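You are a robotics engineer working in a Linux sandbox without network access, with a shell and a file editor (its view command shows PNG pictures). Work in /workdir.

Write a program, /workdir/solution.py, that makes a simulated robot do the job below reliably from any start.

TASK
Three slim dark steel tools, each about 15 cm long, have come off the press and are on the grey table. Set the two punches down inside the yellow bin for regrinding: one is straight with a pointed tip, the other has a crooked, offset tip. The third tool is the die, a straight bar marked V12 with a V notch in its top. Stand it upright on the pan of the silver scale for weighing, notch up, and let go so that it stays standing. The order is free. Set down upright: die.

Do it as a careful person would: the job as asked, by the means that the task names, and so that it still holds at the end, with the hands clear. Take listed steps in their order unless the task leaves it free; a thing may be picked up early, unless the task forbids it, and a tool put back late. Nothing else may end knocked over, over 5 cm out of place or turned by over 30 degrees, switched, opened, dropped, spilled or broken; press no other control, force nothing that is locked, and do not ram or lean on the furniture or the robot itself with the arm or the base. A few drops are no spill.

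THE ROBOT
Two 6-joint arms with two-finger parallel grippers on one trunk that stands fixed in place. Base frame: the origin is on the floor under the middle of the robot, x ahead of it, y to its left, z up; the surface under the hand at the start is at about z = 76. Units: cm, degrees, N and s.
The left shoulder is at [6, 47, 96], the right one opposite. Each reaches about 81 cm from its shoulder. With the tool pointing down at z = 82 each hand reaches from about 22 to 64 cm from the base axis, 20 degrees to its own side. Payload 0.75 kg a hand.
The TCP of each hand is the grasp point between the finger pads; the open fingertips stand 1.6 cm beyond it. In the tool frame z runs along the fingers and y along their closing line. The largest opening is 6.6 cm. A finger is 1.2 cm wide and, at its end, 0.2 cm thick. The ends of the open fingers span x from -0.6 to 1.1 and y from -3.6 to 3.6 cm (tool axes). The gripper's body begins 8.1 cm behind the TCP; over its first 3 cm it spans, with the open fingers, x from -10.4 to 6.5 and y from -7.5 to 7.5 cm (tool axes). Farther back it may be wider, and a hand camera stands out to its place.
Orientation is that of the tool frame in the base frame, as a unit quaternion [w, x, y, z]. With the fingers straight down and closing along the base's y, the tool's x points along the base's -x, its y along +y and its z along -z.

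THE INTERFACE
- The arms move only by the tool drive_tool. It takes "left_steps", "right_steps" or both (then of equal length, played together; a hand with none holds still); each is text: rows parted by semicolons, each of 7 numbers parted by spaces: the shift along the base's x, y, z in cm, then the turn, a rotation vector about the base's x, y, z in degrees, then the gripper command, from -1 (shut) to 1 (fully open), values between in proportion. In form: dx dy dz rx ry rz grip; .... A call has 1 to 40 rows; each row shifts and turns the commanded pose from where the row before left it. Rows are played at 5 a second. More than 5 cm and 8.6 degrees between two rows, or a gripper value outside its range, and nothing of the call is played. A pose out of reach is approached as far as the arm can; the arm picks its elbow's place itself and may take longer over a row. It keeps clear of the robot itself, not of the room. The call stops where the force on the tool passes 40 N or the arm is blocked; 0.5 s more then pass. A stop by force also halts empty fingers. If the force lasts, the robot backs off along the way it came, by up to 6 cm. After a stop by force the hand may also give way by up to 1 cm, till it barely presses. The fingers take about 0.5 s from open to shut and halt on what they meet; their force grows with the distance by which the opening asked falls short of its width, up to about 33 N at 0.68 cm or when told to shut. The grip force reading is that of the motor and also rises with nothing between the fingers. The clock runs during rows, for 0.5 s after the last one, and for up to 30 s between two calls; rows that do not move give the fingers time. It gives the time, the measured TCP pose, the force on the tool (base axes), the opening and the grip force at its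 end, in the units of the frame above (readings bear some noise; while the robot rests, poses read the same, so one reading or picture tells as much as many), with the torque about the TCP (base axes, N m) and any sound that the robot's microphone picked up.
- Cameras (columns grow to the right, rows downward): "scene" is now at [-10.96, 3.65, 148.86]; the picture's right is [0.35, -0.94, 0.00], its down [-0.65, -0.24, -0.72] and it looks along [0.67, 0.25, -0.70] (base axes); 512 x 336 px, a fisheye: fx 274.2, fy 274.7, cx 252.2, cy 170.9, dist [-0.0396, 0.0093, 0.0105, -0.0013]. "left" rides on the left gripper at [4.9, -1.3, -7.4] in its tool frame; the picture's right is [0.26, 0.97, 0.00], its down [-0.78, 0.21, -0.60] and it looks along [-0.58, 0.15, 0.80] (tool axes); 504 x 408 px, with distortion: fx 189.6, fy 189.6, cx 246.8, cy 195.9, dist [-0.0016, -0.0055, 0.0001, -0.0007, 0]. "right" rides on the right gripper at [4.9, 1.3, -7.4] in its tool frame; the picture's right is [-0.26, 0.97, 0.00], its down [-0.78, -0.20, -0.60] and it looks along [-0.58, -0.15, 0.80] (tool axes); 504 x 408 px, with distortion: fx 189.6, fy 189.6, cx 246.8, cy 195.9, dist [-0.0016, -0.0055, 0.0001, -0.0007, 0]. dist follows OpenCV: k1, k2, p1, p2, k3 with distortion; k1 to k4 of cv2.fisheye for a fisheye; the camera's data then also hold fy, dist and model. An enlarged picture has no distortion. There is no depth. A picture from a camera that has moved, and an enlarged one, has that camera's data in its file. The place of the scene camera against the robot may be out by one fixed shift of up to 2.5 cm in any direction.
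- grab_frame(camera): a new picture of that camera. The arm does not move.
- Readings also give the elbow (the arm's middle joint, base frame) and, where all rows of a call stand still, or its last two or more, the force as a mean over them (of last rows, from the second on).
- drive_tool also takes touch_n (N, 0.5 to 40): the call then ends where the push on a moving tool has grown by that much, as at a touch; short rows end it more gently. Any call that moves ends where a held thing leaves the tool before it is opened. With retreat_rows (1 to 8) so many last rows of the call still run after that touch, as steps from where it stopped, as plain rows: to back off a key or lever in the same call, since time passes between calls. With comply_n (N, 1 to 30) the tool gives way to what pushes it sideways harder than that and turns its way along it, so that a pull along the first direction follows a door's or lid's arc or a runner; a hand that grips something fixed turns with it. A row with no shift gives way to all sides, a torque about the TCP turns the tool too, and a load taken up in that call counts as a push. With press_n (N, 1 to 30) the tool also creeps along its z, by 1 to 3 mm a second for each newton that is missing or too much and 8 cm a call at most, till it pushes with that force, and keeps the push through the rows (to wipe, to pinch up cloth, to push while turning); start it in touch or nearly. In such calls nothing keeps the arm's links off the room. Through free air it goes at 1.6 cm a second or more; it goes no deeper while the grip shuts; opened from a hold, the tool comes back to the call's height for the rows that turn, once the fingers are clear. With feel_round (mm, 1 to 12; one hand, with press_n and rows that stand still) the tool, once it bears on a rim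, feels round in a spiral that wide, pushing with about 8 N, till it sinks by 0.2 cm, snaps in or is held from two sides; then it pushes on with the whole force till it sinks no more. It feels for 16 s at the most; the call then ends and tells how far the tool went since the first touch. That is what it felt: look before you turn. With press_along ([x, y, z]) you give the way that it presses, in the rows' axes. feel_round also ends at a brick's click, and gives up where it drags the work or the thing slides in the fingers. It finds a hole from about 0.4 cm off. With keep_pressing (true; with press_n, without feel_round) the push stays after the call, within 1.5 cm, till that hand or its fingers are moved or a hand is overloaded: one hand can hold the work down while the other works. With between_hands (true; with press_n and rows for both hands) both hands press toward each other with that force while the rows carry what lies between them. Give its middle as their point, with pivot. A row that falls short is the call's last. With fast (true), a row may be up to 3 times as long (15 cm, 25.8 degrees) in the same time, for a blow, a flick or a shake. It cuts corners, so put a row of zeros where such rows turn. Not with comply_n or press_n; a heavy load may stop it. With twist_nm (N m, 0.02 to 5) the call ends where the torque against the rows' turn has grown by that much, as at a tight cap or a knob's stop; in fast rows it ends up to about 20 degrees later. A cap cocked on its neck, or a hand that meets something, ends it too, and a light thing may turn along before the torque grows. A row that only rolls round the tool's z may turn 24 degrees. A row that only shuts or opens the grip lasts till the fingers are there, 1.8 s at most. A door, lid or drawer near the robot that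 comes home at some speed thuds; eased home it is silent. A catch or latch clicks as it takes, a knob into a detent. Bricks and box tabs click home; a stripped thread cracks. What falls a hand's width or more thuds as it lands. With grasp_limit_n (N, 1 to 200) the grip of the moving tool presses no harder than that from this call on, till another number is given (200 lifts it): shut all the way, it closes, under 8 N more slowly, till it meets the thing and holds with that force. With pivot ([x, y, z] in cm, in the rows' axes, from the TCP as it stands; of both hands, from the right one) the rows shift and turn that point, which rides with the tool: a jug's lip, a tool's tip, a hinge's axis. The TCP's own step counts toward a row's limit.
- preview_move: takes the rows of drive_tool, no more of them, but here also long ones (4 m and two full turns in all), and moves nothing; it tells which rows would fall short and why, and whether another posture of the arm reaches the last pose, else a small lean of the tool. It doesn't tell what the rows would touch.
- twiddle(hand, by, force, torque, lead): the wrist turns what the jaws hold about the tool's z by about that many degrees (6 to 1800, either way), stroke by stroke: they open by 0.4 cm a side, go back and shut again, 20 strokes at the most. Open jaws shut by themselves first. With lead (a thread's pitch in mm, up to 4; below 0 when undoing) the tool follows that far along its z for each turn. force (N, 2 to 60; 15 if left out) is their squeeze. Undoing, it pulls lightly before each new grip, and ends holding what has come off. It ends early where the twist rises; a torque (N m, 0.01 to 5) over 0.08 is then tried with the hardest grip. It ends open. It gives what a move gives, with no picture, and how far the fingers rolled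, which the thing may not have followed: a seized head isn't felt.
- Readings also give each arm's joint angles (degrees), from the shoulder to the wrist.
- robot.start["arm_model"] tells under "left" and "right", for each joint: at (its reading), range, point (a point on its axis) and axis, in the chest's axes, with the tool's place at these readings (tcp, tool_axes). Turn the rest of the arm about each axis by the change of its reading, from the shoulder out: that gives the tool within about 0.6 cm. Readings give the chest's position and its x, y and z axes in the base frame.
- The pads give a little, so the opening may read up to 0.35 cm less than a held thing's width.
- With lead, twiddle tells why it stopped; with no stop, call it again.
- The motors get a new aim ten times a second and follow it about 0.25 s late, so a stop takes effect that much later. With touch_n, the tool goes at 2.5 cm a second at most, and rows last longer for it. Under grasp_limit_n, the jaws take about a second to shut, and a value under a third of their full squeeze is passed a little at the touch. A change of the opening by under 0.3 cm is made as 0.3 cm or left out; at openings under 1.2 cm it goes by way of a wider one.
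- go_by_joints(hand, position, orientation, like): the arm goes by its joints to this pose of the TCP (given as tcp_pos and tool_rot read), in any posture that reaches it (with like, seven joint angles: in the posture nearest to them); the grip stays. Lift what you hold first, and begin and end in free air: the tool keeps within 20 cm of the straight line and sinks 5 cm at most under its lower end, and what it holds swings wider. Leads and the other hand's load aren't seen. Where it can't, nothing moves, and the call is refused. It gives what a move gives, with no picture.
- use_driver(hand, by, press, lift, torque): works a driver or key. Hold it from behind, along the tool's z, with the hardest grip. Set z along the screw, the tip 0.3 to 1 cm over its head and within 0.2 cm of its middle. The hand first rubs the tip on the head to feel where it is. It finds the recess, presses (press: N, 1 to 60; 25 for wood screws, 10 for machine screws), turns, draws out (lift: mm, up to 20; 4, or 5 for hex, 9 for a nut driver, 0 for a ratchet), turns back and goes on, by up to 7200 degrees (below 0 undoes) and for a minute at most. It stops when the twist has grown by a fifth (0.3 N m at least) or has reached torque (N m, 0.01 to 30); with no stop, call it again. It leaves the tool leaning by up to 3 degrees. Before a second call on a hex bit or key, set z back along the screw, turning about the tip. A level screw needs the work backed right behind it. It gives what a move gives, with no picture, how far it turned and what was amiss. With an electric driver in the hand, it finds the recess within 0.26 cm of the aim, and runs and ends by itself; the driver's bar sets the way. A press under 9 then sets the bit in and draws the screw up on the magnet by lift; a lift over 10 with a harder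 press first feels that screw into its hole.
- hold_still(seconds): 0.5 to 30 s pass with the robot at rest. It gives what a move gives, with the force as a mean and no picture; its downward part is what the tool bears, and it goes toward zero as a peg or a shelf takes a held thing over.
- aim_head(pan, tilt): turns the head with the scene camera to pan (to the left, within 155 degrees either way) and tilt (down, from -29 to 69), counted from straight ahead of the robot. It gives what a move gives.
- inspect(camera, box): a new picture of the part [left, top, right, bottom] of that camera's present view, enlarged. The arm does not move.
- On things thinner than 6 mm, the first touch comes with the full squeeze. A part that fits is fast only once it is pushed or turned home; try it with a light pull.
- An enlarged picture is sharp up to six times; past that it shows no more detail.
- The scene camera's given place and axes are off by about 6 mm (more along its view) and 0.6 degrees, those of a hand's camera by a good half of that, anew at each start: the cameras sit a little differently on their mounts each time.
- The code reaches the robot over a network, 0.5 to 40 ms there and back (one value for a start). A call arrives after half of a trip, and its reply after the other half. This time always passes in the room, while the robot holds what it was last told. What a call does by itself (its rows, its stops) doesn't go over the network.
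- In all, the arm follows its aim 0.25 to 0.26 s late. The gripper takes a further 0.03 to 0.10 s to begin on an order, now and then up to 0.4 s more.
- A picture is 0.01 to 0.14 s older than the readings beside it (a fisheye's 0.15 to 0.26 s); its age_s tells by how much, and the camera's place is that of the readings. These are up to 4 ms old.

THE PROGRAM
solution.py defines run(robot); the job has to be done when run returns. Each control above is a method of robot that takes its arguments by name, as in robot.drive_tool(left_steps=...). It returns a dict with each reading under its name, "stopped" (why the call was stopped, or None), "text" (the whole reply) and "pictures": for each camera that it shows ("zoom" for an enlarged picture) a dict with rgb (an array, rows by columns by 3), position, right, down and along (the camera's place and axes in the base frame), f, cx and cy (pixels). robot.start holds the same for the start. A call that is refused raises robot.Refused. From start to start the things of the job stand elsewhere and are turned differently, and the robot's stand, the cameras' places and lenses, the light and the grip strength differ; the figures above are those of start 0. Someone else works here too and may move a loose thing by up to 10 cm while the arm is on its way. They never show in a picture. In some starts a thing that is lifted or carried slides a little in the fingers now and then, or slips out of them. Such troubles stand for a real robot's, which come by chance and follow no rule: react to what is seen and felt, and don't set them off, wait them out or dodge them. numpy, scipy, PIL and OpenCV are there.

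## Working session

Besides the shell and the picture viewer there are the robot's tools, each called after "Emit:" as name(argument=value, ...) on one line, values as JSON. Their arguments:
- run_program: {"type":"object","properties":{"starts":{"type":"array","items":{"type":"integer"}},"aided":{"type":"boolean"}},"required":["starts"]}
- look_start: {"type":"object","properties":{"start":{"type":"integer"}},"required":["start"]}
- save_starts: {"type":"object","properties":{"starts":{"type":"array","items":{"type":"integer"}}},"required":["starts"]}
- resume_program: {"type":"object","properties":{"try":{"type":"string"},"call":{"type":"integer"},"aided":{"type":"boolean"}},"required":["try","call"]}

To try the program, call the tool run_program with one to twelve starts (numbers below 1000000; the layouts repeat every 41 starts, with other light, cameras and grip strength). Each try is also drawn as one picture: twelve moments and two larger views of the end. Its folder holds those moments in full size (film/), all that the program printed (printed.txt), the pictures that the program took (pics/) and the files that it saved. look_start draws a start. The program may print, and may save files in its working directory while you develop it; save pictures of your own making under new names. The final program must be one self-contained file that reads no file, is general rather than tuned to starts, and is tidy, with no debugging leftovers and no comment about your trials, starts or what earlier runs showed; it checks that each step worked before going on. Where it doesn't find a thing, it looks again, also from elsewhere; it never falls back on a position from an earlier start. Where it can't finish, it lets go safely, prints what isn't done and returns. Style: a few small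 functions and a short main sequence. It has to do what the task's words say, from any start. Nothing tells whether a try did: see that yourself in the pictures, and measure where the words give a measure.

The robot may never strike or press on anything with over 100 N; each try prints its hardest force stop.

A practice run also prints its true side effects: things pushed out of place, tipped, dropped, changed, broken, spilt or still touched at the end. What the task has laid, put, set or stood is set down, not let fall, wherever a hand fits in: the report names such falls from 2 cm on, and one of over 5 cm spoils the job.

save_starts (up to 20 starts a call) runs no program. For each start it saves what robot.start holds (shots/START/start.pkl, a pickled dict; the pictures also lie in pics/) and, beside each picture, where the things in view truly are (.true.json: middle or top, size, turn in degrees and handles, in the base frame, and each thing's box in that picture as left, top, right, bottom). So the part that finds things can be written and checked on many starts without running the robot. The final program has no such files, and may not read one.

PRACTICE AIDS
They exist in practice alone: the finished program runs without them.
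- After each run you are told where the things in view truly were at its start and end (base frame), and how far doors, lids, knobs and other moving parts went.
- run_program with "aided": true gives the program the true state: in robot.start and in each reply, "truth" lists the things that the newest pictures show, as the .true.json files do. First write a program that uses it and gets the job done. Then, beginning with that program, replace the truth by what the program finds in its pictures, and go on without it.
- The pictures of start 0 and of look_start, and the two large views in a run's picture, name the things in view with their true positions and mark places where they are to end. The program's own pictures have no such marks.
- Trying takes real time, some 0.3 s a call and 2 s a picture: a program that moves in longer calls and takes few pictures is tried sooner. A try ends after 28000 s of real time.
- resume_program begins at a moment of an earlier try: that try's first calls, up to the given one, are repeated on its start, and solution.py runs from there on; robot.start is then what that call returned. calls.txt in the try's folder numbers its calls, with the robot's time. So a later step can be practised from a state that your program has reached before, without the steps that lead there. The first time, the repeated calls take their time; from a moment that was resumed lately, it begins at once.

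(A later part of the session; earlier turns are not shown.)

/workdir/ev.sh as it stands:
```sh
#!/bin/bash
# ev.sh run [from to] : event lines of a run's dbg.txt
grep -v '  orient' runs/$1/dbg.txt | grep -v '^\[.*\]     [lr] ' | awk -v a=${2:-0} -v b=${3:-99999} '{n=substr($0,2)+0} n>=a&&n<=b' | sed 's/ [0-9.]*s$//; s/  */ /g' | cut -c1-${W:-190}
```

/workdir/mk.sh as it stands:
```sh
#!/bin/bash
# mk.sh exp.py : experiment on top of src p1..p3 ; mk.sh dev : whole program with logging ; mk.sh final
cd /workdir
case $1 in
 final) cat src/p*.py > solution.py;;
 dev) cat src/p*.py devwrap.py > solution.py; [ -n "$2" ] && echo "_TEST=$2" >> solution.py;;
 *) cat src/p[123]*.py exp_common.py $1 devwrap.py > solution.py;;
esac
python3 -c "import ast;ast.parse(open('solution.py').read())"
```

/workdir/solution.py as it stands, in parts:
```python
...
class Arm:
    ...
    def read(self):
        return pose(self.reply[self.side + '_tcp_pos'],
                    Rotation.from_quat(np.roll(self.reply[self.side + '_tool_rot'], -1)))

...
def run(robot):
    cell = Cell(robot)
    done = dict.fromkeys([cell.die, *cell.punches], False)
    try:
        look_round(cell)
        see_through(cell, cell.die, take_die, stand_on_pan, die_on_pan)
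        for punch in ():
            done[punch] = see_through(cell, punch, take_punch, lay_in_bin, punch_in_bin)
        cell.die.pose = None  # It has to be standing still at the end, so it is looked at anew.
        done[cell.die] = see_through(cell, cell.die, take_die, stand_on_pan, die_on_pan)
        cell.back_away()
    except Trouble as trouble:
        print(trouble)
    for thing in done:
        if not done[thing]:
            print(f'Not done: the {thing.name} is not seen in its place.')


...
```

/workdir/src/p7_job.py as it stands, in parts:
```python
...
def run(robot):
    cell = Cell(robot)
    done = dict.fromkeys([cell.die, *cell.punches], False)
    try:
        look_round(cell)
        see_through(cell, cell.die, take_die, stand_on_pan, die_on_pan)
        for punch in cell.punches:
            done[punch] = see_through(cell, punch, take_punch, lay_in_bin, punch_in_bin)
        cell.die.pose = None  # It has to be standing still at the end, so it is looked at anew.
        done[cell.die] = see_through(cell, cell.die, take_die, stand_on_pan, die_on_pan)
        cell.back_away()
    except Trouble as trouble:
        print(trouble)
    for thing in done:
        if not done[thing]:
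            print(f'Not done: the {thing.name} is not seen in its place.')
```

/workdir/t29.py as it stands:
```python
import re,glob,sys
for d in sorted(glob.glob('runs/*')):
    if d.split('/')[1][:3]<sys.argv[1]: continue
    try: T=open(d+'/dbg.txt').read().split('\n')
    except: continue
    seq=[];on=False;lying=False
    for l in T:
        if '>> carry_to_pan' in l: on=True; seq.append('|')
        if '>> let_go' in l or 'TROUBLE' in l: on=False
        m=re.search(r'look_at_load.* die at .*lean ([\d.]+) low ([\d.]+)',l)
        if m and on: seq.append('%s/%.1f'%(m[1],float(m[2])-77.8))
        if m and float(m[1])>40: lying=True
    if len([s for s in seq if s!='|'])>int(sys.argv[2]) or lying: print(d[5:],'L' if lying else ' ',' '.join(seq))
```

Emit:
run_program(starts=[1,3,7,12,21,34], aided=true)

```text
start 1: the program ran to its end; ended at 119 s after 114 calls; force stops 0; side effects: none; picture: runs/021_start1/film.png
truly, at the start (base frame, cm): straight punch middle [36.0, 31.0, 76.7], turned -90.0 degrees; parts bin middle [43.4, 9.7, 82.2], turned 2.0 degrees; offset punch middle [31.5, -14.0, 76.7], turned -171.0 degrees; bending die middle [37.8, -25.3, 83.5], turned 141.0 degrees; parts scale pan top [64.8, -15.0, 77.8], turned -90.0 degrees; parts scale tare button middle [54.4, -20.5, 77.9], slid to -0.0 (shut 0.0, open 0.2); bend key middle [54.5, -35.0, 84.3], slid to -0.0 (shut 0.0, open 0.5)
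truly, at the end (base frame, cm): straight punch middle [36.0, 31.0, 76.7], turned -90.0 degrees; parts bin middle [43.4, 9.7, 82.2], turned 2.0 degrees; offset punch middle [31.5, -14.0, 76.7], turned -171.0 degrees; bending die middle [61.0, -17.0, 85.3], turned 39.0 degrees; parts scale pan top [64.8, -15.0, 77.8], turned -90.0 degrees; bend key middle [54.5, -35.0, 84.3], slid to -0.0 (shut 0.0, open 0.5); belt run key middle [54.5, -42.0, 84.3], slid to -0.0 (shut 0.0, open 0.5); parts scale tare button middle [54.4, -20.5, 77.9], slid to -0.0 (shut 0.0, open 0.2); microfibre cloth middle [35.7, -49.2, 76.3], its own corners [[24.8, -37.9, 76.3], [24.3, -59.4, 76.4], [45.9, -60.0, 76.3], [46.4, -38.6, 76.4]], 100% lying open; belt stop key middle [54.5, -49.0, 84.3], slid to -0.0 (shut 0.0, open 0.5); control switch middle [63.2, -35.0, 84.7], turned to 45.0 degrees (shut -45.0, open 45.0); angle bracket middle [56.8, 42.0, 78.7], turned -87.0 degrees; gauge slider middle [70.7, 14.6, 92.0], slid to 0.0 (shut 0.0, open 9.8); angle dial middle [63.2, -43.5, 84.7], turned to -50.0 degrees (shut -50.0, open 50.0)
truly, parts that move: parts scale tare button slides from 0 (shut) to 2 (open) mm: -0 at the start, -0 to -0 on the way, -0 at the end; bend key slides from 0 (shut) to 5 (open) mm: -0 at the start, -0 to -0 on the way, -0 at the end; belt stop key slides from 0 (shut) to 5 (open) mm: -0 at the start, -0 to -0 on the way, -0 at the end; control switch turns from -45 (shut) to 45 (open) degrees: 45 at the start, 45 to 45 on the way, 45 at the end; angle dial turns from -50 (shut) to 50 (open) degrees: -50 at the start, -50 to -50 on the way, -50 at the end; gauge slider slides from 0 (shut) to 98 (open) mm: 0 at the start, 0 to 0 on the way, 0 at the end; belt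 run key slides from 0 (shut) to 5 (open) mm: -0 at the start, -0 to -0 on the way, -0 at the end; regrip switch turns from -45 (shut) to 45 (open) degrees: -45 at the start, -45 to -45 on the way, -45 at the end
Not done: the straight punch is not seen in its place.
Not done: the offset punch is not seen in its place.

start 3: the program ran to its end; ended at 119 s after 112 calls; force stops 0; side effects: none; picture: runs/021_start3/film.png
truly, at the start (base frame, cm): straight punch middle [36.0, 31.0, 76.7], turned -90.0 degrees; parts bin middle [35.3, 8.6, 82.2], turned -96.0 degrees; offset punch middle [31.5, -14.0, 76.7], turned -171.0 degrees; bending die middle [39.3, -24.3, 83.5], turned 11.0 degrees; parts scale pan top [64.8, -15.0, 77.8], turned -90.0 degrees; bend key middle [54.5, -35.0, 84.3], slid to -0.0 (shut 0.0, open 0.5); parts scale tare button middle [54.4, -20.5, 77.9], slid to -0.0 (shut 0.0, open 0.2); control switch middle [63.2, -35.0, 84.7], turned to 45.0 degrees (shut -45.0, open 45.0); parts scale middle [63.0, -15.0, 76.9], turned -90.0 degrees; microfibre cloth middle [35.7, -49.2, 76.3], its own corners [[24.8, -37.9, 76.3], [24.3, -59.4, 76.4], [45.9, -60.0, 76.3], [46.5, -38.6, 76.4]], 100% lying open
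truly, at the end (base frame, cm): straight punch middle [36.0, 31.0, 76.7], turned -90.0 degrees; parts bin middle [35.3, 8.6, 82.2], turned -96.0 degrees; offset punch middle [31.5, -14.0, 76.7], turned -171.0 degrees; bending die middle [65.8, -14.9, 85.3], turned -52.0 degrees; parts scale pan top [64.8, -15.0, 77.8], turned -90.0 degrees; bend key middle [54.5, -35.0, 84.3], slid to -0.0 (shut 0.0, open 0.5); belt run key middle [54.5, -42.0, 84.3], slid to -0.0 (shut 0.0, open 0.5); parts scale tare button middle [54.4, -20.5, 77.9], slid to -0.0 (shut 0.0, open 0.2); microfibre cloth middle [35.7, -49.2, 76.3], its own corners [[24.8, -37.9, 76.3], [24.3, -59.4, 76.4], [45.9, -60.0, 76.3], [46.5, -38.6, 76.4]], 100% lying open; belt stop key middle [54.5, -49.0, 84.3], slid to -0.0 (shut 0.0, open 0.5); control switch middle [63.2, -35.0, 84.7], turned to 45.0 degrees (shut -45.0, open 45.0); gauge slider middle [70.7, 14.7, 92.0], slid to 0.0 (shut 0.0, open 9.8); angle bracket middle [56.8, 42.0, 78.7], turned -87.0 degrees
truly, parts that move: bend key slides from 0 (shut) to 5 (open) mm: -0 at the start, -0 to -0 on the way, -0 at the end; parts scale tare button slides from 0 (shut) to 2 (open) mm: -0 at the start, -0 to -0 on the way, -0 at the end; control switch turns from -45 (shut) to 45 (open) degrees: 45 at the start, 45 to 45 on the way, 45 at the end; belt stop key slides from 0 (shut) to 5 (open) mm: -0 at the start, -0 to -0 on the way, -0 at the end; angle dial turns from -50 (shut) to 50 (open) degrees: -50 at the start, -50 to -50 on the way, -50 at the end; gauge slider slides from 0 (shut) to 98 (open) mm: 0 at the start, 0 to 0 on the way, 0 at the end; counter reset key slides from 0 (shut) to 5 (open) mm: -0 at the start, -0 to -0 on the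 way, -0 at the end; belt run key slides from 0 (shut) to 5 (open) mm: -0 at the start, -0 to -0 on the way, -0 at the end
Not done: the straight punch is not seen in its place.
Not done: the offset punch is not seen in its place.

start 7: the program ran to its end; ended at 120 s after 113 calls; force stops 0; side effects: none; picture: runs/021_start7/film.png
truly, at the start (base frame, cm): straight punch middle [36.0, 31.0, 76.7], turned -90.0 degrees; parts bin middle [35.5, 6.9, 82.2], turned 111.0 degrees; offset punch middle [31.5, -14.0, 76.7], turned -171.0 degrees; bending die middle [36.6, -15.9, 83.5], turned 143.0 degrees; parts scale pan top [64.8, -15.0, 77.8], turned -90.0 degrees; parts scale tare button middle [54.4, -20.5, 77.9], slid to -0.0 (shut 0.0, open 0.2); bend key middle [54.5, -35.0, 84.3], slid to -0.0 (shut 0.0, open 0.5)
truly, at the end (base frame, cm): straight punch middle [36.0, 31.0, 76.7], turned -90.0 degrees; parts bin middle [35.5, 6.9, 82.2], turned 111.0 degrees; offset punch middle [31.5, -14.0, 76.7], turned -171.0 degrees; bending die middle [64.6, -16.6, 85.3], turned 40.0 degrees; parts scale pan top [64.8, -15.0, 77.8], turned -90.0 degrees; bend key middle [54.5, -35.0, 84.3], slid to -0.0 (shut 0.0, open 0.5); belt run key middle [54.5, -42.0, 84.3], slid to -0.0 (shut 0.0, open 0.5); parts scale tare button middle [54.4, -20.5, 77.9], slid to -0.0 (shut 0.0, open 0.2); microfibre cloth middle [35.7, -49.2, 76.3], its own corners [[24.8, -37.9, 76.3], [24.3, -59.4, 76.4], [45.9, -60.0, 76.3], [46.4, -38.6, 76.4]], 100% lying open; belt stop key middle [54.5, -49.0, 84.3], slid to -0.0 (shut 0.0, open 0.5); gauge slider middle [70.7, 14.6, 92.0], slid to 0.0 (shut 0.0, open 9.8); angle bracket middle [56.8,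 42.0, 78.7], turned -87.0 degrees; angle dial middle [63.2, -43.5, 84.7], turned to -50.0 degrees (shut -50.0, open 50.0)
truly, parts that move: parts scale tare button slides from 0 (shut) to 2 (open) mm: -0 at the start, -0 to -0 on the way, -0 at the end; bend key slides from 0 (shut) to 5 (open) mm: -0 at the start, -0 to -0 on the way, -0 at the end; control switch turns from -45 (shut) to 45 (open) degrees: 45 at the start, 45 to 45 on the way, 45 at the end; angle dial turns from -50 (shut) to 50 (open) degrees: -50 at the start, -50 to -50 on the way, -50 at the end; gauge slider slides from 0 (shut) to 98 (open) mm: 0 at the start, 0 to 0 on the way, 0 at the end; belt run key slides from 0 (shut) to 5 (open) mm: -0 at the start, -0 to -0 on the way, -0 at the end; belt stop key slides from 0 (shut) to 5 (open) mm: -0 at the start, -0 to -0 on the way, -0 at the end; counter reset key slides from 0 (shut) to 5 (open) mm: -0 at the start, -0 to -0 on the way, -0 at the end
Not done: the straight punch is not seen in its place.
Not done: the offset punch is not seen in its place.

start 12: the program ran to its end; ended at 117 s after 113 calls; force stops 0; side effects: none; picture: runs/021_start12/film.png
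truly, at the start (base frame, cm): straight punch middle [36.0, 36.0, 76.7], turned -90.0 degrees; parts bin middle [38.4, 13.5, 82.2], turned -104.0 degrees; offset punch middle [31.5, -9.0, 76.7], turned -171.0 degrees; bending die middle [37.9, -6.0, 83.5], turned -140.0 degrees; parts scale pan top [64.8, -10.0, 77.8], turned -90.0 degrees; parts scale tare button middle [54.4, -15.5, 77.9], slid to -0.0 (shut 0.0, open 0.2); bend key middle [54.5, -30.0, 84.3], slid to -0.0 (shut 0.0, open 0.5)
truly, at the end (base frame, cm): straight punch middle [36.0, 36.0, 76.7], turned -90.0 degrees; parts bin middle [38.4, 13.5, 82.2], turned -104.0 degrees; offset punch middle [31.5, -9.0, 76.7], turned -171.0 degrees; bending die middle [60.6, -9.1, 85.3], turned 129.0 degrees; parts scale pan top [64.8, -10.0, 77.8], turned -90.0 degrees; belt run key middle [54.5, -37.0, 84.3], slid to -0.0 (shut 0.0, open 0.5); microfibre cloth middle [35.7, -44.2, 76.3], its own corners [[24.8, -32.9, 76.3], [24.3, -54.4, 76.4], [45.9, -55.0, 76.3], [46.5, -33.6, 76.4]], 100% lying open; belt stop key middle [54.5, -44.0, 84.3], slid to -0.0 (shut 0.0, open 0.5); parts scale tare button middle [54.4, -15.5, 77.9], slid to -0.0 (shut 0.0, open 0.2); control switch middle [63.2, -30.0, 84.7], turned to 45.0 degrees (shut -45.0, open 45.0); angle dial middle [63.2, -38.5, 84.7], turned to -50.0 degrees (shut -50.0, open 50.0); counter reset key middle [54.5, -51.0, 84.3], slid to -0.0 (shut 0.0, open 0.5); gauge slider middle [70.7, 19.7, 92.0], slid to 0.0 (shut 0.0, open 9.8)
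truly, parts that move: parts scale tare button slides from 0 (shut) to 2 (open) mm: -0 at the start, -0 to -0 on the way, -0 at the end; bend key slides from 0 (shut) to 5 (open) mm: -0 at the start, -0 to -0 on the way, -0 at the end; belt stop key slides from 0 (shut) to 5 (open) mm: -0 at the start, -0 to -0 on the way, -0 at the end; control switch turns from -45 (shut) to 45 (open) degrees: 45 at the start, 45 to 45 on the way, 45 at the end; angle dial turns from -50 (shut) to 50 (open) degrees: -50 at the start, -50 to -50 on the way, -50 at the end; regrip switch turns from -45 (shut) to 45 (open) degrees: -45 at the start, -45 to -45 on the way, -45 at the end; gauge slider slides from 0 (shut) to 98 (open) mm: 0 at the start, 0 to 0 on the way, 0 at the end; belt run key slides from 0 (shut) to 5 (open) mm: -0 at the start, -0 to -0 on the way, -0 at the end
Not done: the straight punch is not seen in its place.
Not done: the offset punch is not seen in its place.

start 21: the program ran to its end; ended at 111 s after 107 calls; force stops 0; side effects: none; picture: runs/021_start21/film.png
truly, at the start (base frame, cm): straight punch middle [41.0, 31.0, 76.7], turned -90.0 degrees; parts bin middle [40.1, 7.2, 82.2], turned 174.0 degrees; offset punch middle [36.5, -14.0, 76.7], turned -171.0 degrees; bending die middle [48.8, -21.2, 83.5], turned -90.0 degrees; parts scale pan top [69.8, -15.0, 77.8], turned -90.0 degrees; bend key middle [59.5, -35.0, 84.3], slid to -0.0 (shut 0.0, open 0.5); parts scale tare button middle [59.4, -20.5, 77.9], slid to -0.0 (shut 0.0, open 0.2); belt run key middle [59.5, -42.0, 84.3], slid to -0.0 (shut 0.0, open 0.5)
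truly, at the end (base frame, cm): straight punch middle [41.0, 31.0, 76.7], turned -90.0 degrees; parts bin middle [40.1, 7.2, 82.2], turned 174.0 degrees; offset punch middle [36.5, -14.0, 76.7], turned -171.0 degrees; bending die middle [68.7, -15.5, 85.3], turned -59.0 degrees; parts scale pan top [69.8, -15.0, 77.8], turned -90.0 degrees; belt run key middle [59.5, -42.0, 84.3], slid to -0.0 (shut 0.0, open 0.5); microfibre cloth middle [40.7, -49.2, 76.3], its own corners [[29.8, -37.9, 76.3], [29.3, -59.4, 76.4], [50.9, -60.0, 76.3], [51.5, -38.6, 76.4]], 100% lying open; parts scale tare button middle [59.4, -20.5, 77.9], slid to -0.0 (shut 0.0, open 0.2)
truly, parts that move: bend key slides from 0 (shut) to 5 (open) mm: -0 at the start, -0 to -0 on the way, -0 at the end; parts scale tare button slides from 0 (shut) to 2 (open) mm: -0 at the start, -0 to -0 on the way, -0 at the end; belt run key slides from 0 (shut) to 5 (open) mm: -0 at the start, -0 to -0 on the way, -0 at the end; control switch turns from -45 (shut) to 45 (open) degrees: 45 at the start, 45 to 45 on the way, 45 at the end; belt stop key slides from 0 (shut) to 5 (open) mm: -0 at the start, -0 to -0 on the way, -0 at the end; angle dial turns from -50 (shut) to 50 (open) degrees: -50 at the start, -50 to -50 on the way, -50 at the end; regrip switch turns from -45 (shut) to 45 (open) degrees: -45 at the start, -45 to -45 on the way, -45 at the end; counter reset key slides from 0 (shut) to 5 (open) mm: -0 at the start, -0 to -0 on the way, -0 at the end
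Not done: the straight punch is not seen in its place.
Not done: the offset punch is not seen in its place.

start 34: the program ran to its end; ended at 120 s after 113 calls; force stops 0; side effects: none; picture: runs/021_start34/film.png
truly, at the start (base frame, cm): straight punch middle [36.0, 31.0, 76.7], turned -90.0 degrees; parts bin middle [40.0, 11.1, 82.2], turned 74.0 degrees; offset punch middle [31.5, -14.0, 76.7], turned -171.0 degrees; bending die middle [46.3, -13.3, 83.5], turned -144.0 degrees; parts scale pan top [64.8, -15.0, 77.8], turned -90.0 degrees; parts scale tare button middle [54.4, -20.5, 77.9], slid to -0.0 (shut 0.0, open 0.2); bend key middle [54.5, -35.0, 84.3], slid to -0.0 (shut 0.0, open 0.5)
truly, at the end (base frame, cm): straight punch middle [36.0, 31.0, 76.7], turned -90.0 degrees; parts bin middle [40.0, 11.1, 82.2], turned 74.0 degrees; offset punch middle [31.5, -14.0, 76.7], turned -171.0 degrees; bending die middle [65.0, -15.9, 85.3], turned 131.0 degrees; parts scale pan top [64.8, -15.0, 77.8], turned -90.0 degrees; bend key middle [54.5, -35.0, 84.3], slid to -0.0 (shut 0.0, open 0.5); belt run key middle [54.5, -42.0, 84.3], slid to -0.0 (shut 0.0, open 0.5); parts scale tare button middle [54.4, -20.5, 77.9], slid to -0.0 (shut 0.0, open 0.2); microfibre cloth middle [35.7, -49.2, 76.3], its own corners [[24.8, -37.9, 76.3], [24.3, -59.4, 76.4], [45.9, -60.0, 76.3], [46.5, -38.6, 76.4]], 100% lying open; control switch middle [63.2, -35.0, 84.7], turned to 45.0 degrees (shut -45.0, open 45.0); belt stop key middle [54.5, -49.0, 84.3], slid to -0.0 (shut 0.0, open 0.5); angle bracket middle [56.8, 42.0, 78.7], turned -87.0 degrees; gauge slider middle [70.7, 14.7, 92.0], slid to 0.0 (shut 0.0, open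 9.8); angle dial middle [63.2, -43.5, 84.7], turned to -50.0 degrees (shut -50.0, open 50.0)
truly, parts that move: parts scale tare button slides from 0 (shut) to 2 (open) mm: -0 at the start, -0 to -0 on the way, -0 at the end; bend key slides from 0 (shut) to 5 (open) mm: -0 at the start, -0 to -0 on the way, -0 at the end; belt stop key slides from 0 (shut) to 5 (open) mm: -0 at the start, -0 to -0 on the way, -0 at the end; control switch turns from -45 (shut) to 45 (open) degrees: 45 at the start, 45 to 45 on the way, 45 at the end; angle dial turns from -50 (shut) to 50 (open) degrees: -50 at the start, -50 to -50 on the way, -50 at the end; gauge slider slides from 0 (shut) to 98 (open) mm: 0 at the start, 0 to 0 on the way, 0 at the end; belt run key slides from 0 (shut) to 5 (open) mm: -0 at the start, -0 to -0 on the way, -0 at the end; regrip switch turns from -45 (shut) to 45 (open) degrees: -45 at the start, -45 to -45 on the way, -45 at the end
Not done: the straight punch is not seen in its place.
Not done: the offset punch is not seen in its place.
```

```bash
cd /workdir && python3 t29.py 021 0 | cut -c1-200 | head; for s in 1 12; do grep -v '  orient' runs/021_start$s/dbg.txt | sed -n '/>> carry_to_pan/,/>> die_on_pan/p' | sed 's/  */ /g; s/look_at_load.*die at//; s/\[[-0-9. ]*\] \[[-0-9. ]*\] [0-9.]*s$//' | cut -c1-170 | head -24; done
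```

```text
021_start1   | 2.7/4.6 3.0/2.6 3.0/0.7 2.3/0.0 0.9/0.0
021_start12   | 6.0/6.4 5.2/3.9 3.7/1.4 4.9/0.1 1.7/-0.2
021_start21   | 3.0/4.9 5.1/2.2 4.9/0.2 0.9/-0.1
021_start3   | 9.1/3.2 4.5/1.6 4.6/0.4 4.5/-0.2 1.6/-0.2
021_start34   | 4.2/6.8 4.0/4.3 4.8/1.4 4.4/0.1 0.6/-0.1
021_start7   | 2.7/6.5 4.1/4.3 4.3/1.4 4.5/0.1 2.1/-0.1
[ 48 62.7] >> carry_to_pan right left
[ 49 68.6] r 26 d [ 27.7 10.6 2.5 -0.7 -1.3 -102.3] at [ 64.1 -13.9 94.6] q [ 52. 12. 48. -19.] F [-31. -16. -10.] w 3.36 26.7 
[ 50 69.7] l 3 d [0. 0. 0. 0. 0. 0.] at [ 29.5 47.5 107. ] q [112. 3. 92. -5.] F [ 2. 1. -0.] w 6.6 0.1 
[ 51 76.8] l 32 d [ 17.3 -43.6 -4.9 -28.4 -26.8 -46.4] at [ 46.6 4.2 101.2] q [77. 5. 41. -6.] F [-12. 12. -2.] w 6.6 0.0 
[ 59 76.8]  [ 64.1 -14.7 90. ] az -48 lean 2.7 low 82.43 ax [ 1. -2.5] | TRUE [63.5, -15.2, 89.9] yaw 39.0 tilt 3 low 82.4 
[ 60 82.7] r 12 d [-1. -0.8 -2.9 -3.1 3.5 0.2] at [ 63.2 -14.6 92.4] q [ 53. 11. 50. -19.] F [6. 4. 3.] w 3.34 26.9 
[ 65 82.7]  [ 62.9 -15.6 87.9] az -48 lean 3.0 low 80.40 ax [ 2.7 -1.4] | TRUE [62.3, -16.1, 87.8] yaw 40.0 tilt 3 low 80.2 
[ 66 87.2] r 8 d [-0.6 -0.6 -1.9 -2. 1.9 0.1] at [ 62.6 -15.2 90.6] q [ 55. 10. 50. -19.] F [5. 4. 2.] w 3.34 26.5 
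[ 71 87.2]  [ 62.3 -16.2 86. ] az -49 lean 3.0 low 78.51 ax [ 2.6 -1.5] | TRUE [61.6, -16.7, 86.0] yaw 39.0 tilt 3 low 78.4 
[ 72 90.4] r 5 d [-0.6 -0.6 -1. -2.1 2. 0.1] at [ 62.1 -15.7 89.9] q [ 56. 9. 52. -19.] F [16. 8. 6.] w 3.34 27.3 
[ 77 90.4]  [ 61.9 -16.7 85.4] az -50 lean 2.3 low 77.84 ax [ 1.6 -1.6] | TRUE [61.2, -17.1, 85.3] yaw 40.0 tilt 2 low 77.7 
[ 78 94.2] r 4 d [-0.4 0.4 -0.1 -1.6 -1.6 0. ] at [ 62. -15.2 89.9] q [ 57. 6. 50. -17.] F [24. 12. 9.] w 3.32 26.5 
[ 83 94.2]  [ 61.8 -16.5 85.3] az -50 lean 0.9 low 77.83 ax [0.8 0.4] | TRUE [61.1, -16.9, 85.3] yaw 39.0 tilt 1 low 77.8 
[ 84 97.4] r 1 d [ 0. 0. -0.1 0. 0. 0. ] at [ 61.9 -15.2 89.9] q [ 57. 6. 50. -17.] F [8. 4. 5.] w 3.32 27.0 
[ 84 97.4] >> let_go right 
[ 85 98.9] r 3 d [0. 0. 0. 0. 0. 0.] at [ 61.9 -15.3 89.9] q [ 57. 5. 50. -17.] F [7. 3. 3.] w 6.6 0.0 
[ 86 101.8] r 12 d [-4.1 -3.7 9.5 0.4 0.2 0.1] at [ 58. -18.8 97.6] q [ 66. 6. 56. -18.] F [22. 11. 0.] w 6.6 0.0 
[ 86 101.8] >> die_on_pan die
[ 47 57.6] >> carry_to_pan right left
[ 48 64.3] r 30 d [ 25.9 -5.4 3.3 -0.4 -2.1 -89.3] at [ 63.7 -11.2 97. ] q [ 55. 4. 40. -13.] F [-17. -12. -4.] w 1.47 33.3 
[ 49 65.4] l 3 d [0. 0. 0. 0. 0. 0.] at [ 29.8 46.8 106.4] q [112. 2. 90. -3.] F [ 4. -0. 0.] w 6.6 0.1 
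[ 50 72.0] l 30 d [ 17.7 -39.7 -4.6 -27.5 -28.3 -44. ] at [ 47.2 7.5 101.1] q [84. 5. 38. -6.] F [-13. 12. -3.] w 6.6 0.0 
[ 58 72.0]  [ 64. -12.2 91.8] az 36 lean 6.0 low 84.20 ax [-2.1 5.7] | TRUE [63.6, -11.7, 91.8] yaw 130.0 tilt 6 low 84.2 
[ 59 78.9] r 17 d [-1.6 1.7 -3. 6.8 6.5 -0.4] at [62.2 -9.4 94.6] q [ 58. 14. 38. -14.] F [4. 1. 1.] w 1.47 32.7 
[ 64 78.9]  [61.8 -9.9 89.2] az 38 lean 5.2 low 81.67 ax [ 5. -1.5] | TRUE [61.5, -9.4, 89.4] yaw 129.0 tilt 5 low 81.8 
[ 65 83.8] r 10 d [ 0.1 -0.1 -2.5 -0.3 -0.6 0. ] at [62.2 -9.4 92. ] q [ 60. 15. 34. -17.] F [3. 3. 1.] w 1.47 32.5 
[ 70 83.8]  [62. -9.8 86.7] az 36 lean 3.7 low 79.17 ax [ 3.6 -0.8] | TRUE [61.7, -9.3, 86.8] yaw 129.0 tilt 4 low 79.2 
[ 71 88.1] r 6 d [-0.2 0.1 -1.3 0.3 0.8 -0. ] at [62. -9.4 90.8] q [ 62. 16. 32. -18.] F [3. 2. 2.] w 1.47 33.1 
[ 76 88.1]  [61.7 -9.8 85.5] az 36 lean 4.9 low 77.91 ax [ 4.7 -1.3] | TRUE [61.3, -9.3, 85.6] yaw 129.0 tilt 5 low 78.0 
[ 77 92.6] r 9 d [-1. 0.3 -0.1 -1.3 -4.7 0. ] at [61.3 -9. 90.4] q [ 68. 12. 24. -15.] F [17. 10. 3.] w 1.47 33.0 
[ 82 92.6]  [61.3 -9.5 85.1] az 36 lean 1.7 low 77.62 ax [1.4 1. ] | TRUE [60.8, -9.0, 85.3] yaw 129.0 tilt 2 low 77.8 
[ 83 95.9] r 1 d [0. 0. 0. 0. 0. 0.] at [61.2 -9. 90.4] q [ 68. 11. 24. -15.] F [14. 8. 1.] w 1.47 33.5 
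[ 83 95.9] >> let_go right 
[ 84 97.4] r 3 d [0. 0. 0. 0. 0. 0.] at [61.1 -9.1 90.3] q [ 68. 11. 24. -15.] F [ 2. 1. -2.] w 6.58 0.0 
[ 85 100.3] r 12 d [-5.8 -5.1 7.8 0.3 -0.1 0.1] at [ 55.6 -13.7 97.6] q [ 86. 13. 26. -18.] F [16. 11. -2.] w 6.58 0.0 
[ 85 100.3] >> die_on_pan die
```

```bash
cd /workdir && ./mk.sh dev "{'die':(9,11)}" && python3 - <<'E'
s=open('/workdir/solution.py').read()
s=s.replace("        for punch in cell.punches:\n            done[punch] =","        for punch in ():\n            done[punch] =")
s=s.replace("        if not done[thing]:\n","        if not done[thing] and thing is cell.die:\n")
open('/workdir/solution.py','w').write(s)
E
```

```text
(no output)
```

Emit:
run_program(starts=[51,75,10,34], aided=true)

```text
start 51: the program ran to its end; ended at 192 s after 165 calls; force stops 0; side effects: none; picture: runs/022_start51/film.png
truly, at the start (base frame, cm): straight punch middle [36.0, 31.0, 76.7], turned -90.0 degrees; parts bin middle [34.5, 13.1, 82.2], turned -88.0 degrees; offset punch middle [31.5, -14.0, 76.7], turned -171.0 degrees; bending die middle [42.3, -16.0, 83.5], turned 105.0 degrees; parts scale pan top [64.8, -15.0, 77.8], turned -90.0 degrees
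truly, at the end (base frame, cm): straight punch middle [36.0, 31.0, 76.7], turned -90.0 degrees; parts bin middle [34.5, 13.1, 82.2], turned -88.0 degrees; offset punch middle [39.6, -11.2, 76.7], turned -6.0 degrees; bending die middle [63.6, -14.7, 85.3], turned -63.0 degrees; parts scale pan top [64.8, -15.0, 77.8], turned -90.0 degrees; bend key middle [54.5, -35.0, 84.3], slid to -0.0 (shut 0.0, open 0.5); belt run key middle [54.5, -42.0, 84.3], slid to -0.0 (shut 0.0, open 0.5); parts scale tare button middle [54.4, -20.5, 77.9], slid to -0.0 (shut 0.0, open 0.2); microfibre cloth middle [35.7, -49.2, 76.3], its own corners [[24.8, -37.9, 76.3], [24.3, -59.4, 76.4], [45.9, -60.0, 76.3], [46.4, -38.6, 76.4]], 100% lying open; belt stop key middle [54.5, -49.0, 84.3], slid to -0.0 (shut 0.0, open 0.5); angle dial middle [63.2, -43.5, 84.7], turned to -50.0 degrees (shut -50.0, open 50.0); angle bracket middle [56.8, 42.0, 78.7], turned -87.0 degrees; gauge slider middle [70.7, 14.6, 92.0], slid to 0.0 (shut 0.0, open 9.8)
truly, parts that move: belt stop key slides from 0 (shut) to 5 (open) mm: -0 at the start, -0 to -0 on the way, -0 at the end; control switch turns from -45 (shut) to 45 (open) degrees: 45 at the start, 45 to 45 on the way, 45 at the end; angle dial turns from -50 (shut) to 50 (open) degrees: -50 at the start, -50 to -50 on the way, -50 at the end; gauge slider slides from 0 (shut) to 98 (open) mm: 0 at the start, 0 to 0 on the way, 0 at the end; bend key slides from 0 (shut) to 5 (open) mm: -0 at the start, -0 to -0 on the way, -0 at the end; parts scale tare button slides from 0 (shut) to 2 (open) mm: -0 at the start, -0 to -0 on the way, -0 at the end; counter reset key slides from 0 (shut) to 5 (open) mm: -0 at the start, -0 to -0 on the way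, -0 at the end; belt run key slides from 0 (shut) to 5 (open) mm: -0 at the start, -0 to -0 on the way, -0 at the end
the die left the fingers

start 75: the program ran to its end; ended at 178 s after 151 calls; force stops 0; side effects: none; picture: runs/022_start75/film.png
truly, at the start (base frame, cm): straight punch middle [36.0, 31.0, 76.7], turned -90.0 degrees; parts bin middle [40.0, 11.1, 82.2], turned 73.0 degrees; offset punch middle [31.5, -14.0, 76.7], turned -171.0 degrees; bending die middle [46.3, -13.3, 83.5], turned -144.0 degrees; parts scale pan top [64.8, -15.0, 77.8], turned -90.0 degrees; parts scale tare button middle [54.4, -20.5, 77.9], slid to -0.0 (shut 0.0, open 0.2); gauge slider middle [70.7, 14.6, 92.0], slid to 0.0 (shut 0.0, open 9.8); bend key middle [54.5, -35.0, 84.3], slid to -0.0 (shut 0.0, open 0.5)
truly, at the end (base frame, cm): straight punch middle [36.0, 31.0, 76.7], turned -90.0 degrees; parts bin middle [40.0, 11.1, 82.2], turned 73.0 degrees; offset punch middle [31.5, -14.0, 76.7], turned -172.0 degrees; bending die middle [64.7, -15.4, 85.3], turned 47.0 degrees; parts scale pan top [64.8, -15.0, 77.8], turned -90.0 degrees; bend key middle [54.5, -35.0, 84.3], slid to -0.0 (shut 0.0, open 0.5); belt run key middle [54.5, -42.0, 84.3], slid to -0.0 (shut 0.0, open 0.5); parts scale tare button middle [54.4, -20.5, 77.9], slid to -0.0 (shut 0.0, open 0.2); microfibre cloth middle [35.7, -49.2, 76.3], its own corners [[24.8, -37.9, 76.3], [24.3, -59.4, 76.4], [45.9, -60.0, 76.3], [46.4, -38.6, 76.4]], 100% lying open; belt stop key middle [54.5, -49.0, 84.3], slid to -0.0 (shut 0.0, open 0.5); angle bracket middle [56.8, 42.0, 78.7], turned -87.0 degrees; gauge slider middle [70.7, 14.6, 92.0], slid to 0.0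 (shut 0.0, open 9.8); angle dial middle [63.2, -43.5, 84.7], turned to -50.0 degrees (shut -50.0, open 50.0)
truly, parts that move: parts scale tare button slides from 0 (shut) to 2 (open) mm: -0 at the start, -0 to -0 on the way, -0 at the end; gauge slider slides from 0 (shut) to 98 (open) mm: 0 at the start, 0 to 0 on the way, 0 at the end; bend key slides from 0 (shut) to 5 (open) mm: -0 at the start, -0 to -0 on the way, -0 at the end; control switch turns from -45 (shut) to 45 (open) degrees: 45 at the start, 45 to 45 on the way, 45 at the end; belt stop key slides from 0 (shut) to 5 (open) mm: -0 at the start, -0 to -0 on the way, -0 at the end; angle dial turns from -50 (shut) to 50 (open) degrees: -50 at the start, -50 to -50 on the way, -50 at the end; belt run key slides from 0 (shut) to 5 (open) mm: -0 at the start, -0 to -0 on the way, -0 at the end; regrip switch turns from -45 (shut) to 45 (open) degrees: -45 at the start, -45 to -45 on the way, -45 at the end
the die left the fingers

start 10: the program ran to its end; ended at 272 s after 258 calls; force stops 0; side effects: die12 tipped; die12 was dropped, not set down; bending die was let fall 13 cm into its place; picture: runs/022_start10/film.png
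truly, at the start (base frame, cm): straight punch middle [36.0, 31.0, 76.7], turned -90.0 degrees; parts bin middle [34.5, 13.1, 82.2], turned -88.0 degrees; offset punch middle [31.5, -14.0, 76.7], turned -171.0 degrees; bending die middle [42.3, -16.0, 83.5], turned 105.0 degrees; parts scale pan top [64.8, -15.0, 77.8], turned -90.0 degrees; parts scale tare button middle [54.4, -20.5, 77.9], slid to -0.0 (shut 0.0, open 0.2)
truly, at the end (base frame, cm): straight punch middle [36.0, 31.0, 76.7], turned -90.0 degrees; parts bin middle [34.5, 13.1, 82.2], turned -88.0 degrees; offset punch middle [31.5, -14.0, 76.7], turned -171.0 degrees; bending die middle [45.4, -33.1, 76.9], turned 145.0 degrees; parts scale pan top [64.8, -15.0, 77.8], turned -90.0 degrees; bend key middle [54.5, -35.0, 84.3], slid to -0.0 (shut 0.0, open 0.5); belt run key middle [54.5, -42.0, 84.3], slid to -0.0 (shut 0.0, open 0.5); parts scale tare button middle [54.4, -20.5, 77.9], slid to -0.0 (shut 0.0, open 0.2); microfibre cloth middle [36.4, -49.5, 76.3], its own corners [[26.9, -37.4, 76.3], [24.1, -58.6, 76.4], [45.6, -61.1, 76.3], [47.6, -39.7, 76.2]], 100% lying open; belt stop key middle [54.5, -49.0, 84.3], slid to -0.0 (shut 0.0, open 0.5); control switch middle [63.2, -35.0, 84.7], turned to 45.0 degrees (shut -45.0, open 45.0); angle dial middle [63.2, -43.5, 84.7], turned to -50.0 degrees (shut -50.0, open 50.0); angle bracket middle [56.8, 42.0, 78.7], turned -87.0 degrees
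truly, parts that move: parts scale tare button slides from 0 (shut) to 2 (open) mm: -0 at the start, -0 to -0 on the way, -0 at the end; bend key slides from 0 (shut) to 5 (open) mm: -0 at the start, -0 to -0 on the way, -0 at the end; control switch turns from -45 (shut) to 45 (open) degrees: 45 at the start, 45 to 45 on the way, 45 at the end; angle dial turns from -50 (shut) to 50 (open) degrees: -50 at the start, -50 to -50 on the way, -50 at the end; gauge slider slides from 0 (shut) to 98 (open) mm: 0 at the start, 0 to 0 on the way, 0 at the end; belt stop key slides from 0 (shut) to 5 (open) mm: -0 at the start, -0 to -0 on the way, -0 at the end; counter reset key slides from 0 (shut) to 5 (open) mm: -0 at the start, -0 to -0 on the way, -0 at the end; belt run key slides from 0 (shut) to 5 (open) mm: -0 at the start, -0 to -0 on the way, -0 at the end
the die left the fingers
no hand can get at the die
no hand can get at the die
no hand can get at the die
no hand can get at the die
no hand can get at the die
no hand can get at the die
no hand can get at the die
no hand can get at the die
no hand can get at the die
no hand can get at the die
no hand can get at the die
no hand can get at the die
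no hand can get at the die
no hand can get at the die
no hand can get at the die
Not done: the die is not seen in its place.

start 34: the program ran to its end; ended at 179 s after 157 calls; force stops 0; side effects: none; picture: runs/022_start34/film.png
truly, at the start (base frame, cm): straight punch middle [36.0, 31.0, 76.7], turned -90.0 degrees; parts bin middle [40.0, 11.1, 82.2], turned 74.0 degrees; offset punch middle [31.5, -14.0, 76.7], turned -171.0 degrees; bending die middle [46.3, -13.3, 83.5], turned -144.0 degrees; parts scale pan top [64.8, -15.0, 77.8], turned -90.0 degrees; parts scale tare button middle [54.4, -20.5, 77.9], slid to -0.0 (shut 0.0, open 0.2); bend key middle [54.5, -35.0, 84.3], slid to -0.0 (shut 0.0, open 0.5)
truly, at the end (base frame, cm): straight punch middle [36.0, 31.0, 76.7], turned -90.0 degrees; parts bin middle [40.0, 11.1, 82.2], turned 74.0 degrees; offset punch middle [31.5, -14.0, 76.7], turned -171.0 degrees; bending die middle [61.9, -16.0, 85.3], turned 34.0 degrees; bend key middle [54.5, -35.0, 84.3], slid to -0.0 (shut 0.0, open 0.5); belt run key middle [54.5, -42.0, 84.3], slid to -0.0 (shut 0.0, open 0.5); parts scale tare button middle [54.4, -20.5, 77.9], slid to -0.0 (shut 0.0, open 0.2); microfibre cloth middle [35.7, -49.2, 76.3], its own corners [[24.8, -37.9, 76.3], [24.3, -59.4, 76.4], [45.9, -60.0, 76.3], [46.5, -38.6, 76.4]], 100% lying open; control switch middle [63.2, -35.0, 84.7], turned to 45.0 degrees (shut -45.0, open 45.0); belt stop key middle [54.5, -49.0, 84.3], slid to -0.0 (shut 0.0, open 0.5); angle bracket middle [56.8, 42.0, 78.7], turned -87.0 degrees; gauge slider middle [70.7, 14.7, 92.0], slid to 0.0 (shut 0.0, open 9.8); angle dial middle [63.2, -43.5, 84.7], turned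 to -50.0 degrees (shut -50.0, open 50.0)
truly, parts that move: parts scale tare button slides from 0 (shut) to 2 (open) mm: -0 at the start, -0 to -0 on the way, -0 at the end; bend key slides from 0 (shut) to 5 (open) mm: -0 at the start, -0 to -0 on the way, -0 at the end; control switch turns from -45 (shut) to 45 (open) degrees: 45 at the start, 45 to 45 on the way, 45 at the end; belt stop key slides from 0 (shut) to 5 (open) mm: -0 at the start, -0 to -0 on the way, -0 at the end; angle dial turns from -50 (shut) to 50 (open) degrees: -50 at the start, -50 to -50 on the way, -50 at the end; gauge slider slides from 0 (shut) to 98 (open) mm: 0 at the start, 0 to 0 on the way, 0 at the end; belt run key slides from 0 (shut) to 5 (open) mm: -0 at the start, -0 to -0 on the way, -0 at the end; regrip switch turns from -45 (shut) to 45 (open) degrees: -45 at the start, -45 to -45 on the way, -45 at the end
the die has been moved
the die left the fingers
```

```bash
cd /workdir && for d in runs/01[0-9]_* runs/02[01]_*; do [ -f $d/dbg.txt ] && awk -v d=${d#runs/} '/DROP on purpose/{p=1} /TROUBLE.*left the fingers/{ if($0!=last){ if(!p) out=out" | "$0; p=0}; last=$0} END{if(out)print d,out}' $d/dbg.txt; done | sed 's/!! TROUBLE the //g; s/left the fingers//g; s/  */ /g' | cut -c1-200; ls runs | grep -c '^01[0-9]_\|^02[01]_'; W=170 ./ev.sh 022_start10 | sed -n 8,18p
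```

```text
010_start1 | [ 96 127.9] straight punch 
010_start9 | [ 83 115.4] straight punch 
013_start17 | [ 69 81.2] die 
013_start2 | [150 173.6] die | [229 282.3] straight punch 
014_start13 | [119 142.9] straight punch 
016_start1 | [155 221.2] offset punch 
016_start18 | [153 217.3] offset punch 
016_start22 | [111 145.1] straight punch | [149 199.7] straight punch | [188 259.6] straight punch 
016_start31 | [111 145.1] straight punch 
017_start37 | [190 257.7] straight punch 
017_start38 | [264 380.7] offset punch 
019_start42 | [111 142.9] straight punch | [154 201.0] straight punch 
019_start44 | [122 158.8] straight punch | [147 202.3] offset punch 
019_start52 | [ 48 61.6] die | [201 272.0] offset punch 
020_start56 | [209 243.6] straight punch | [339 440.9] offset punch | [381 499.0] offset punch 
020_start59 | [298 415.0] offset punch 
020_start62 | [321 455.6] offset punch 
020_start73 | [309 410.8] offset punch 
020_start75 | [ 90 115.5] die | [132 171.3] die | [174 227.3] die | [217 282.6] die | [259 340.9] die 
80
[ 38 43.6] look_at True 0.81 [0.81, 0.76] die at [ 41.8 -16. 83.5] az -168 lean 0.0 low 76.00 ax [-0. 0.] | TRUE [42.3, -16.0, 83.5] yaw 105.0 tilt 0 low 76.0 [-0.1 0. -0
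[ 44 47.7] look_at True 0.78 [0.78, 0.51] die at [ 41.8 -16. 83.5] az -172 lean 0.0 low 76.00 ax [-0. 0.] | TRUE [42.3, -16.0, 83.5] yaw 105.0 tilt 0 low 76.0 [-0. 0.1 -0
[ 48 55.5] >> stand_on_pan right
[ 48 55.5] >> swing_plumb right
[ 48 55.5] >> carry_to_pan right left
[ 48 55.5] DROP on purpose
[ 49 60.0] !! TROUBLE the die left the fingers
[ 49 60.0] !! TROUBLE the die left the fingers
[ 49 60.0] >> die_on_pan die
[ 66 69.9] search_for True 0.75 die at [ 44.9 -33.1 76.8] az -91 lean 90.0 low 76.00 | TRUE [45.4, -33.1, 76.9] yaw 145.0 tilt 89 low 76.0
[ 66 69.9] >> die_on_pan die
```

View /workdir/runs/022_start10/film/11_272s.png

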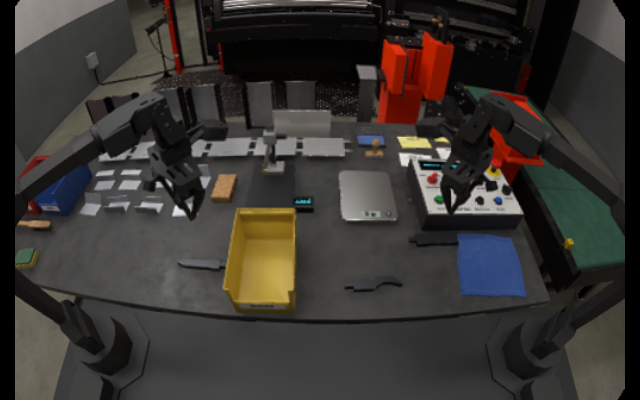

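```bash
cd /workdir && f(){ grep -v '  orient' runs/$1/dbg.txt | awk -v a=$2 -v b=$3 '{n=substr($0,2)+0} n>=a&&n<=b' | sed 's/  */ /g; s/\[[-0-9. ]*\] [0-9.]*s$//; s/q \[[^]]*\]//' | cut -c1-200; echo; }; W=110 ./ev.sh 020_start56 | grep -v 'look_at\|search_for' | cut -c1-80 | tail -42 | paste - - | cut -c1-200; f 020_start56 200 210 | head -14; f 020_start56 372 382 | head -14; f 020_start59 283 299 | head -16
```

```text
[ 82 96.7] >> swing_plumb right	[ 82 96.7] >> carry_to_pan right left
[118 128.7] >> let_go right 	[120 133.1] >> die_on_pan die
[136 140.0] >> pick left straight punch 	[148 163.4] !! TROUBLE the straight punch has been moved
[148 163.4] >> pick left straight punch 	[167 184.7] >> lay_in_bin left
[167 184.7] DROP on purpose	[168 190.2] !! TROUBLE the straight punch left the fingers
[168 190.2] >> punch_in_bin straight punch	[173 200.3] look_in_bin 0.0 shown 1.00
[189 210.2] >> pick left straight punch 	[209 243.6] !! TROUBLE the straight punch left the fingers
[209 243.6] >> punch_in_bin straight punch	[215 255.0] look_in_bin 0.0 shown 1.00
[231 264.5] >> pick left straight punch 	[251 301.2] >> lay_in_bin left
[269 332.5] >> let_go left 	[272 339.2] >> punch_in_bin straight punch
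[278 350.2] look_in_bin 29.25 shown 1.00	[278 350.2] >> pick left offset punch 
[297 380.1] >> lay_in_bin left	[297 380.1] DROP on purpose
[298 385.8] !! TROUBLE the offset punch left the fingers	[298 385.8] >> punch_in_bin offset punch
[303 394.3] look_in_bin 29.5 shown 1.00	[319 404.0] >> pick left offset punch 
[339 440.9] !! TROUBLE the offset punch left the fingers	[339 440.9] >> punch_in_bin offset punch
[344 450.6] look_in_bin 29.25 shown 1.00	[360 460.0] >> pick left offset punch 
[381 499.0] !! TROUBLE the offset punch left the fingers	[381 499.0] >> punch_in_bin offset punch
[386 509.0] look_in_bin 29.25 shown 1.00	[402 518.4] >> pick left offset punch 
[422 557.3] >> lay_in_bin left	[439 580.4] >> let_go left 
[442 586.8] >> punch_in_bin offset punch	[448 597.4] look_in_bin 53.5 shown 1.00
[448 597.4] >> die_on_pan die	[464 607.2] cpu 165.706111338
[201 232.0] look_at True 0.69 [0.69, 0.74] straight punch at [36.4 41.6 76.7] az 116 lean 90.0 low 76.00 | TRUE [36.6, 41.7, 76.7] yaw -37.0 tilt 90 low 76.0 
[202 234.3] l 4 d [-0.2 -0.4 -2.7 -0.6 -0.2 0. ] at [37.9 38.2 80.4]  F [ 3. -1. 5.] w 5.4 0.0 
[203 238.6] l 19 d [ 0. 0. -2.8 0. 0. 0. ] at [37.9 38.2 77.5]  F [ 1. -1. 9.] w 5.38 0.1 
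[207 238.6] look_at True 0.70 [0.7, 0.67] straight punch at [36.4 41.5 76.7] az 116 lean 90.0 low 76.00 | TRUE [36.6, 41.7, 76.7] yaw -37.0 tilt 90 low 76.0 
[208 241.3] l 3 d [0. 0. 0. 0. 0. 0.] at [37.7 38.1 77.5]  F [-2. -2. 11.] w 2.69 31.4 
[209 243.6] l 8 d [0. 0. 5.5 0. 0. 0. ] at [37.2 38.5 80.4]  F [ 5. -3. 1.] w 0.0 23.4 STOP stopped in row 7 (left hand): the held thing left the tool; the commanded pose is now the 
[209 243.6] !! TROUBLE the straight punch left the fingers
[209 243.6] >> punch_in_bin straight punch
[210 245.5] l 3 d [0. 0. 0. 0. 0. 0.] at [37.2 38.5 80.4]  F [ 4. -2. -1.] w 6.61 0.0 

[373 487.7] look_at True 0.77 [0.77, 0.72] offset punch at [28.7 -7.6 76.8] az -95 lean 90.0 low 76.00 | TRUE [28.9, -7.7, 76.7] yaw -177.0 tilt 90 low 76.0 
[374 489.7] l 4 d [ 0.2 -0.1 -2.7 0. 0.7 -0.2] at [28.2 -3.8 80.3]  F [-1. 1. 5.] w 5.4 0.1 
[375 493.8] l 18 d [ 0. 0. -2.7 0. 0. 0. ] at [28.3 -3.8 78. ]  F [ 2. -2. 11.] w 5.43 1.4 
[379 493.8] look_at True 0.77 [0.77, 0.71] offset punch at [28.6 -7.6 76.8] az -94 lean 90.0 low 76.00 | TRUE [28.9, -7.7, 76.7] yaw -177.0 tilt 90 low 76.0 
[380 496.3] l 3 d [0. 0. 0. 0. 0. 0.] at [28.4 -3.8 78. ]  F [ 1. -0. 12.] w 2.77 31.0 
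[381 499.0] l 8 d [0. 0. 5.5 0. 0. 0. ] at [27.9 -3.1 80.6]  F [ 1. -2. 1.] w 0.0 23.1 STOP stopped in row 8 (left hand): the held thing left the tool; the commanded pose is now the 
[381 499.0] !! TROUBLE the offset punch left the fingers
[381 499.0] >> punch_in_bin offset punch
[382 500.5] l 3 d [0. 0. 0. 0. 0. 0.] at [27.9 -3. 80.6]  F [-3. 7. -1.] w 6.58 0.1 

[283 388.1] r 8 d [0. 0. 5.5 0. 0. 0. ] at [38.7 -8.7 81.1]  F [ 1. 1. -14.] w 1.76 33.0 
[283 388.1] >> lay_in_bin right
[284 397.2] r 40 d [ -4.5 11.5 19.8 13.3 14.3 -83.6] at [ 34.9 3.5 102.9]  F [-15. -22. -12.] w 1.76 33.2 
[285 403.1] r 27 d [ 4.2 7.4 0. 14.4 73.2 -104.1] at [ 39.5 10.9 100.4]  F [15. 21. 1.] w 1.76 32.8 
[289 403.1] look_at_load 0.43 0.40 [0.28, 0.41] offset punch at [40.7 11.5 95.8] az 163 lean 6.2 low 88.29 ax [-2.2 5.8] | TRUE [41.0, 11.4, 95.8] yaw -101.0 tilt 12 low 88.1 
[290 407.9] r 13 d [-3.1 -5.2 -8.3 -4.6 3. -5.4] at [36. 5.5 94.7]  F [3. 5. 2.] w 1.76 32.8 
[291 409.7] r 6 d [ 0.3 0.2 -2.5 -1. 1.3 -0.1] at [36.1 5.6 92.6]  F [-0. 0. 2.] w 1.76 33.1 
[292 410.6] r 2 d [ 0.2 0.1 -0.8 -0.9 0.3 -0.3] at [36.2 5.5 91.2]  F [-12. -18. -4.] w 1.76 33.2 
[297 410.6] look_at_load 0.75 0.72 [0.61, 0.69] offset punch at [37.5 6.2 86. ] az 167 lean 19.4 low 78.72 ax [ 3.1 18.8] | TRUE [37.6, 5.5, 86.4] yaw -106.0 tilt 19 low 79.0 
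[298 415.0] r 24 d [ 1.6 4.9 -4.3 4.8 -3.1 -3.2] at [36.1 4.8 87.8]  F [2. 5. 0.] w 0.0 25.5 STOP stopped in row 8 (right hand): the held thing left the tool; the commanded pose is now the 
[298 415.0] !! TROUBLE the offset punch left the fingers
[298 415.0] >> punch_in_bin offset punch
[299 423.6] r 40 d [-10.4 -38.4 18.6 -12.4 -22.7 140.9] at [ 25.9 -33.2 107.3]  F [4. 3. 1.] w 0.0 26.0 
```

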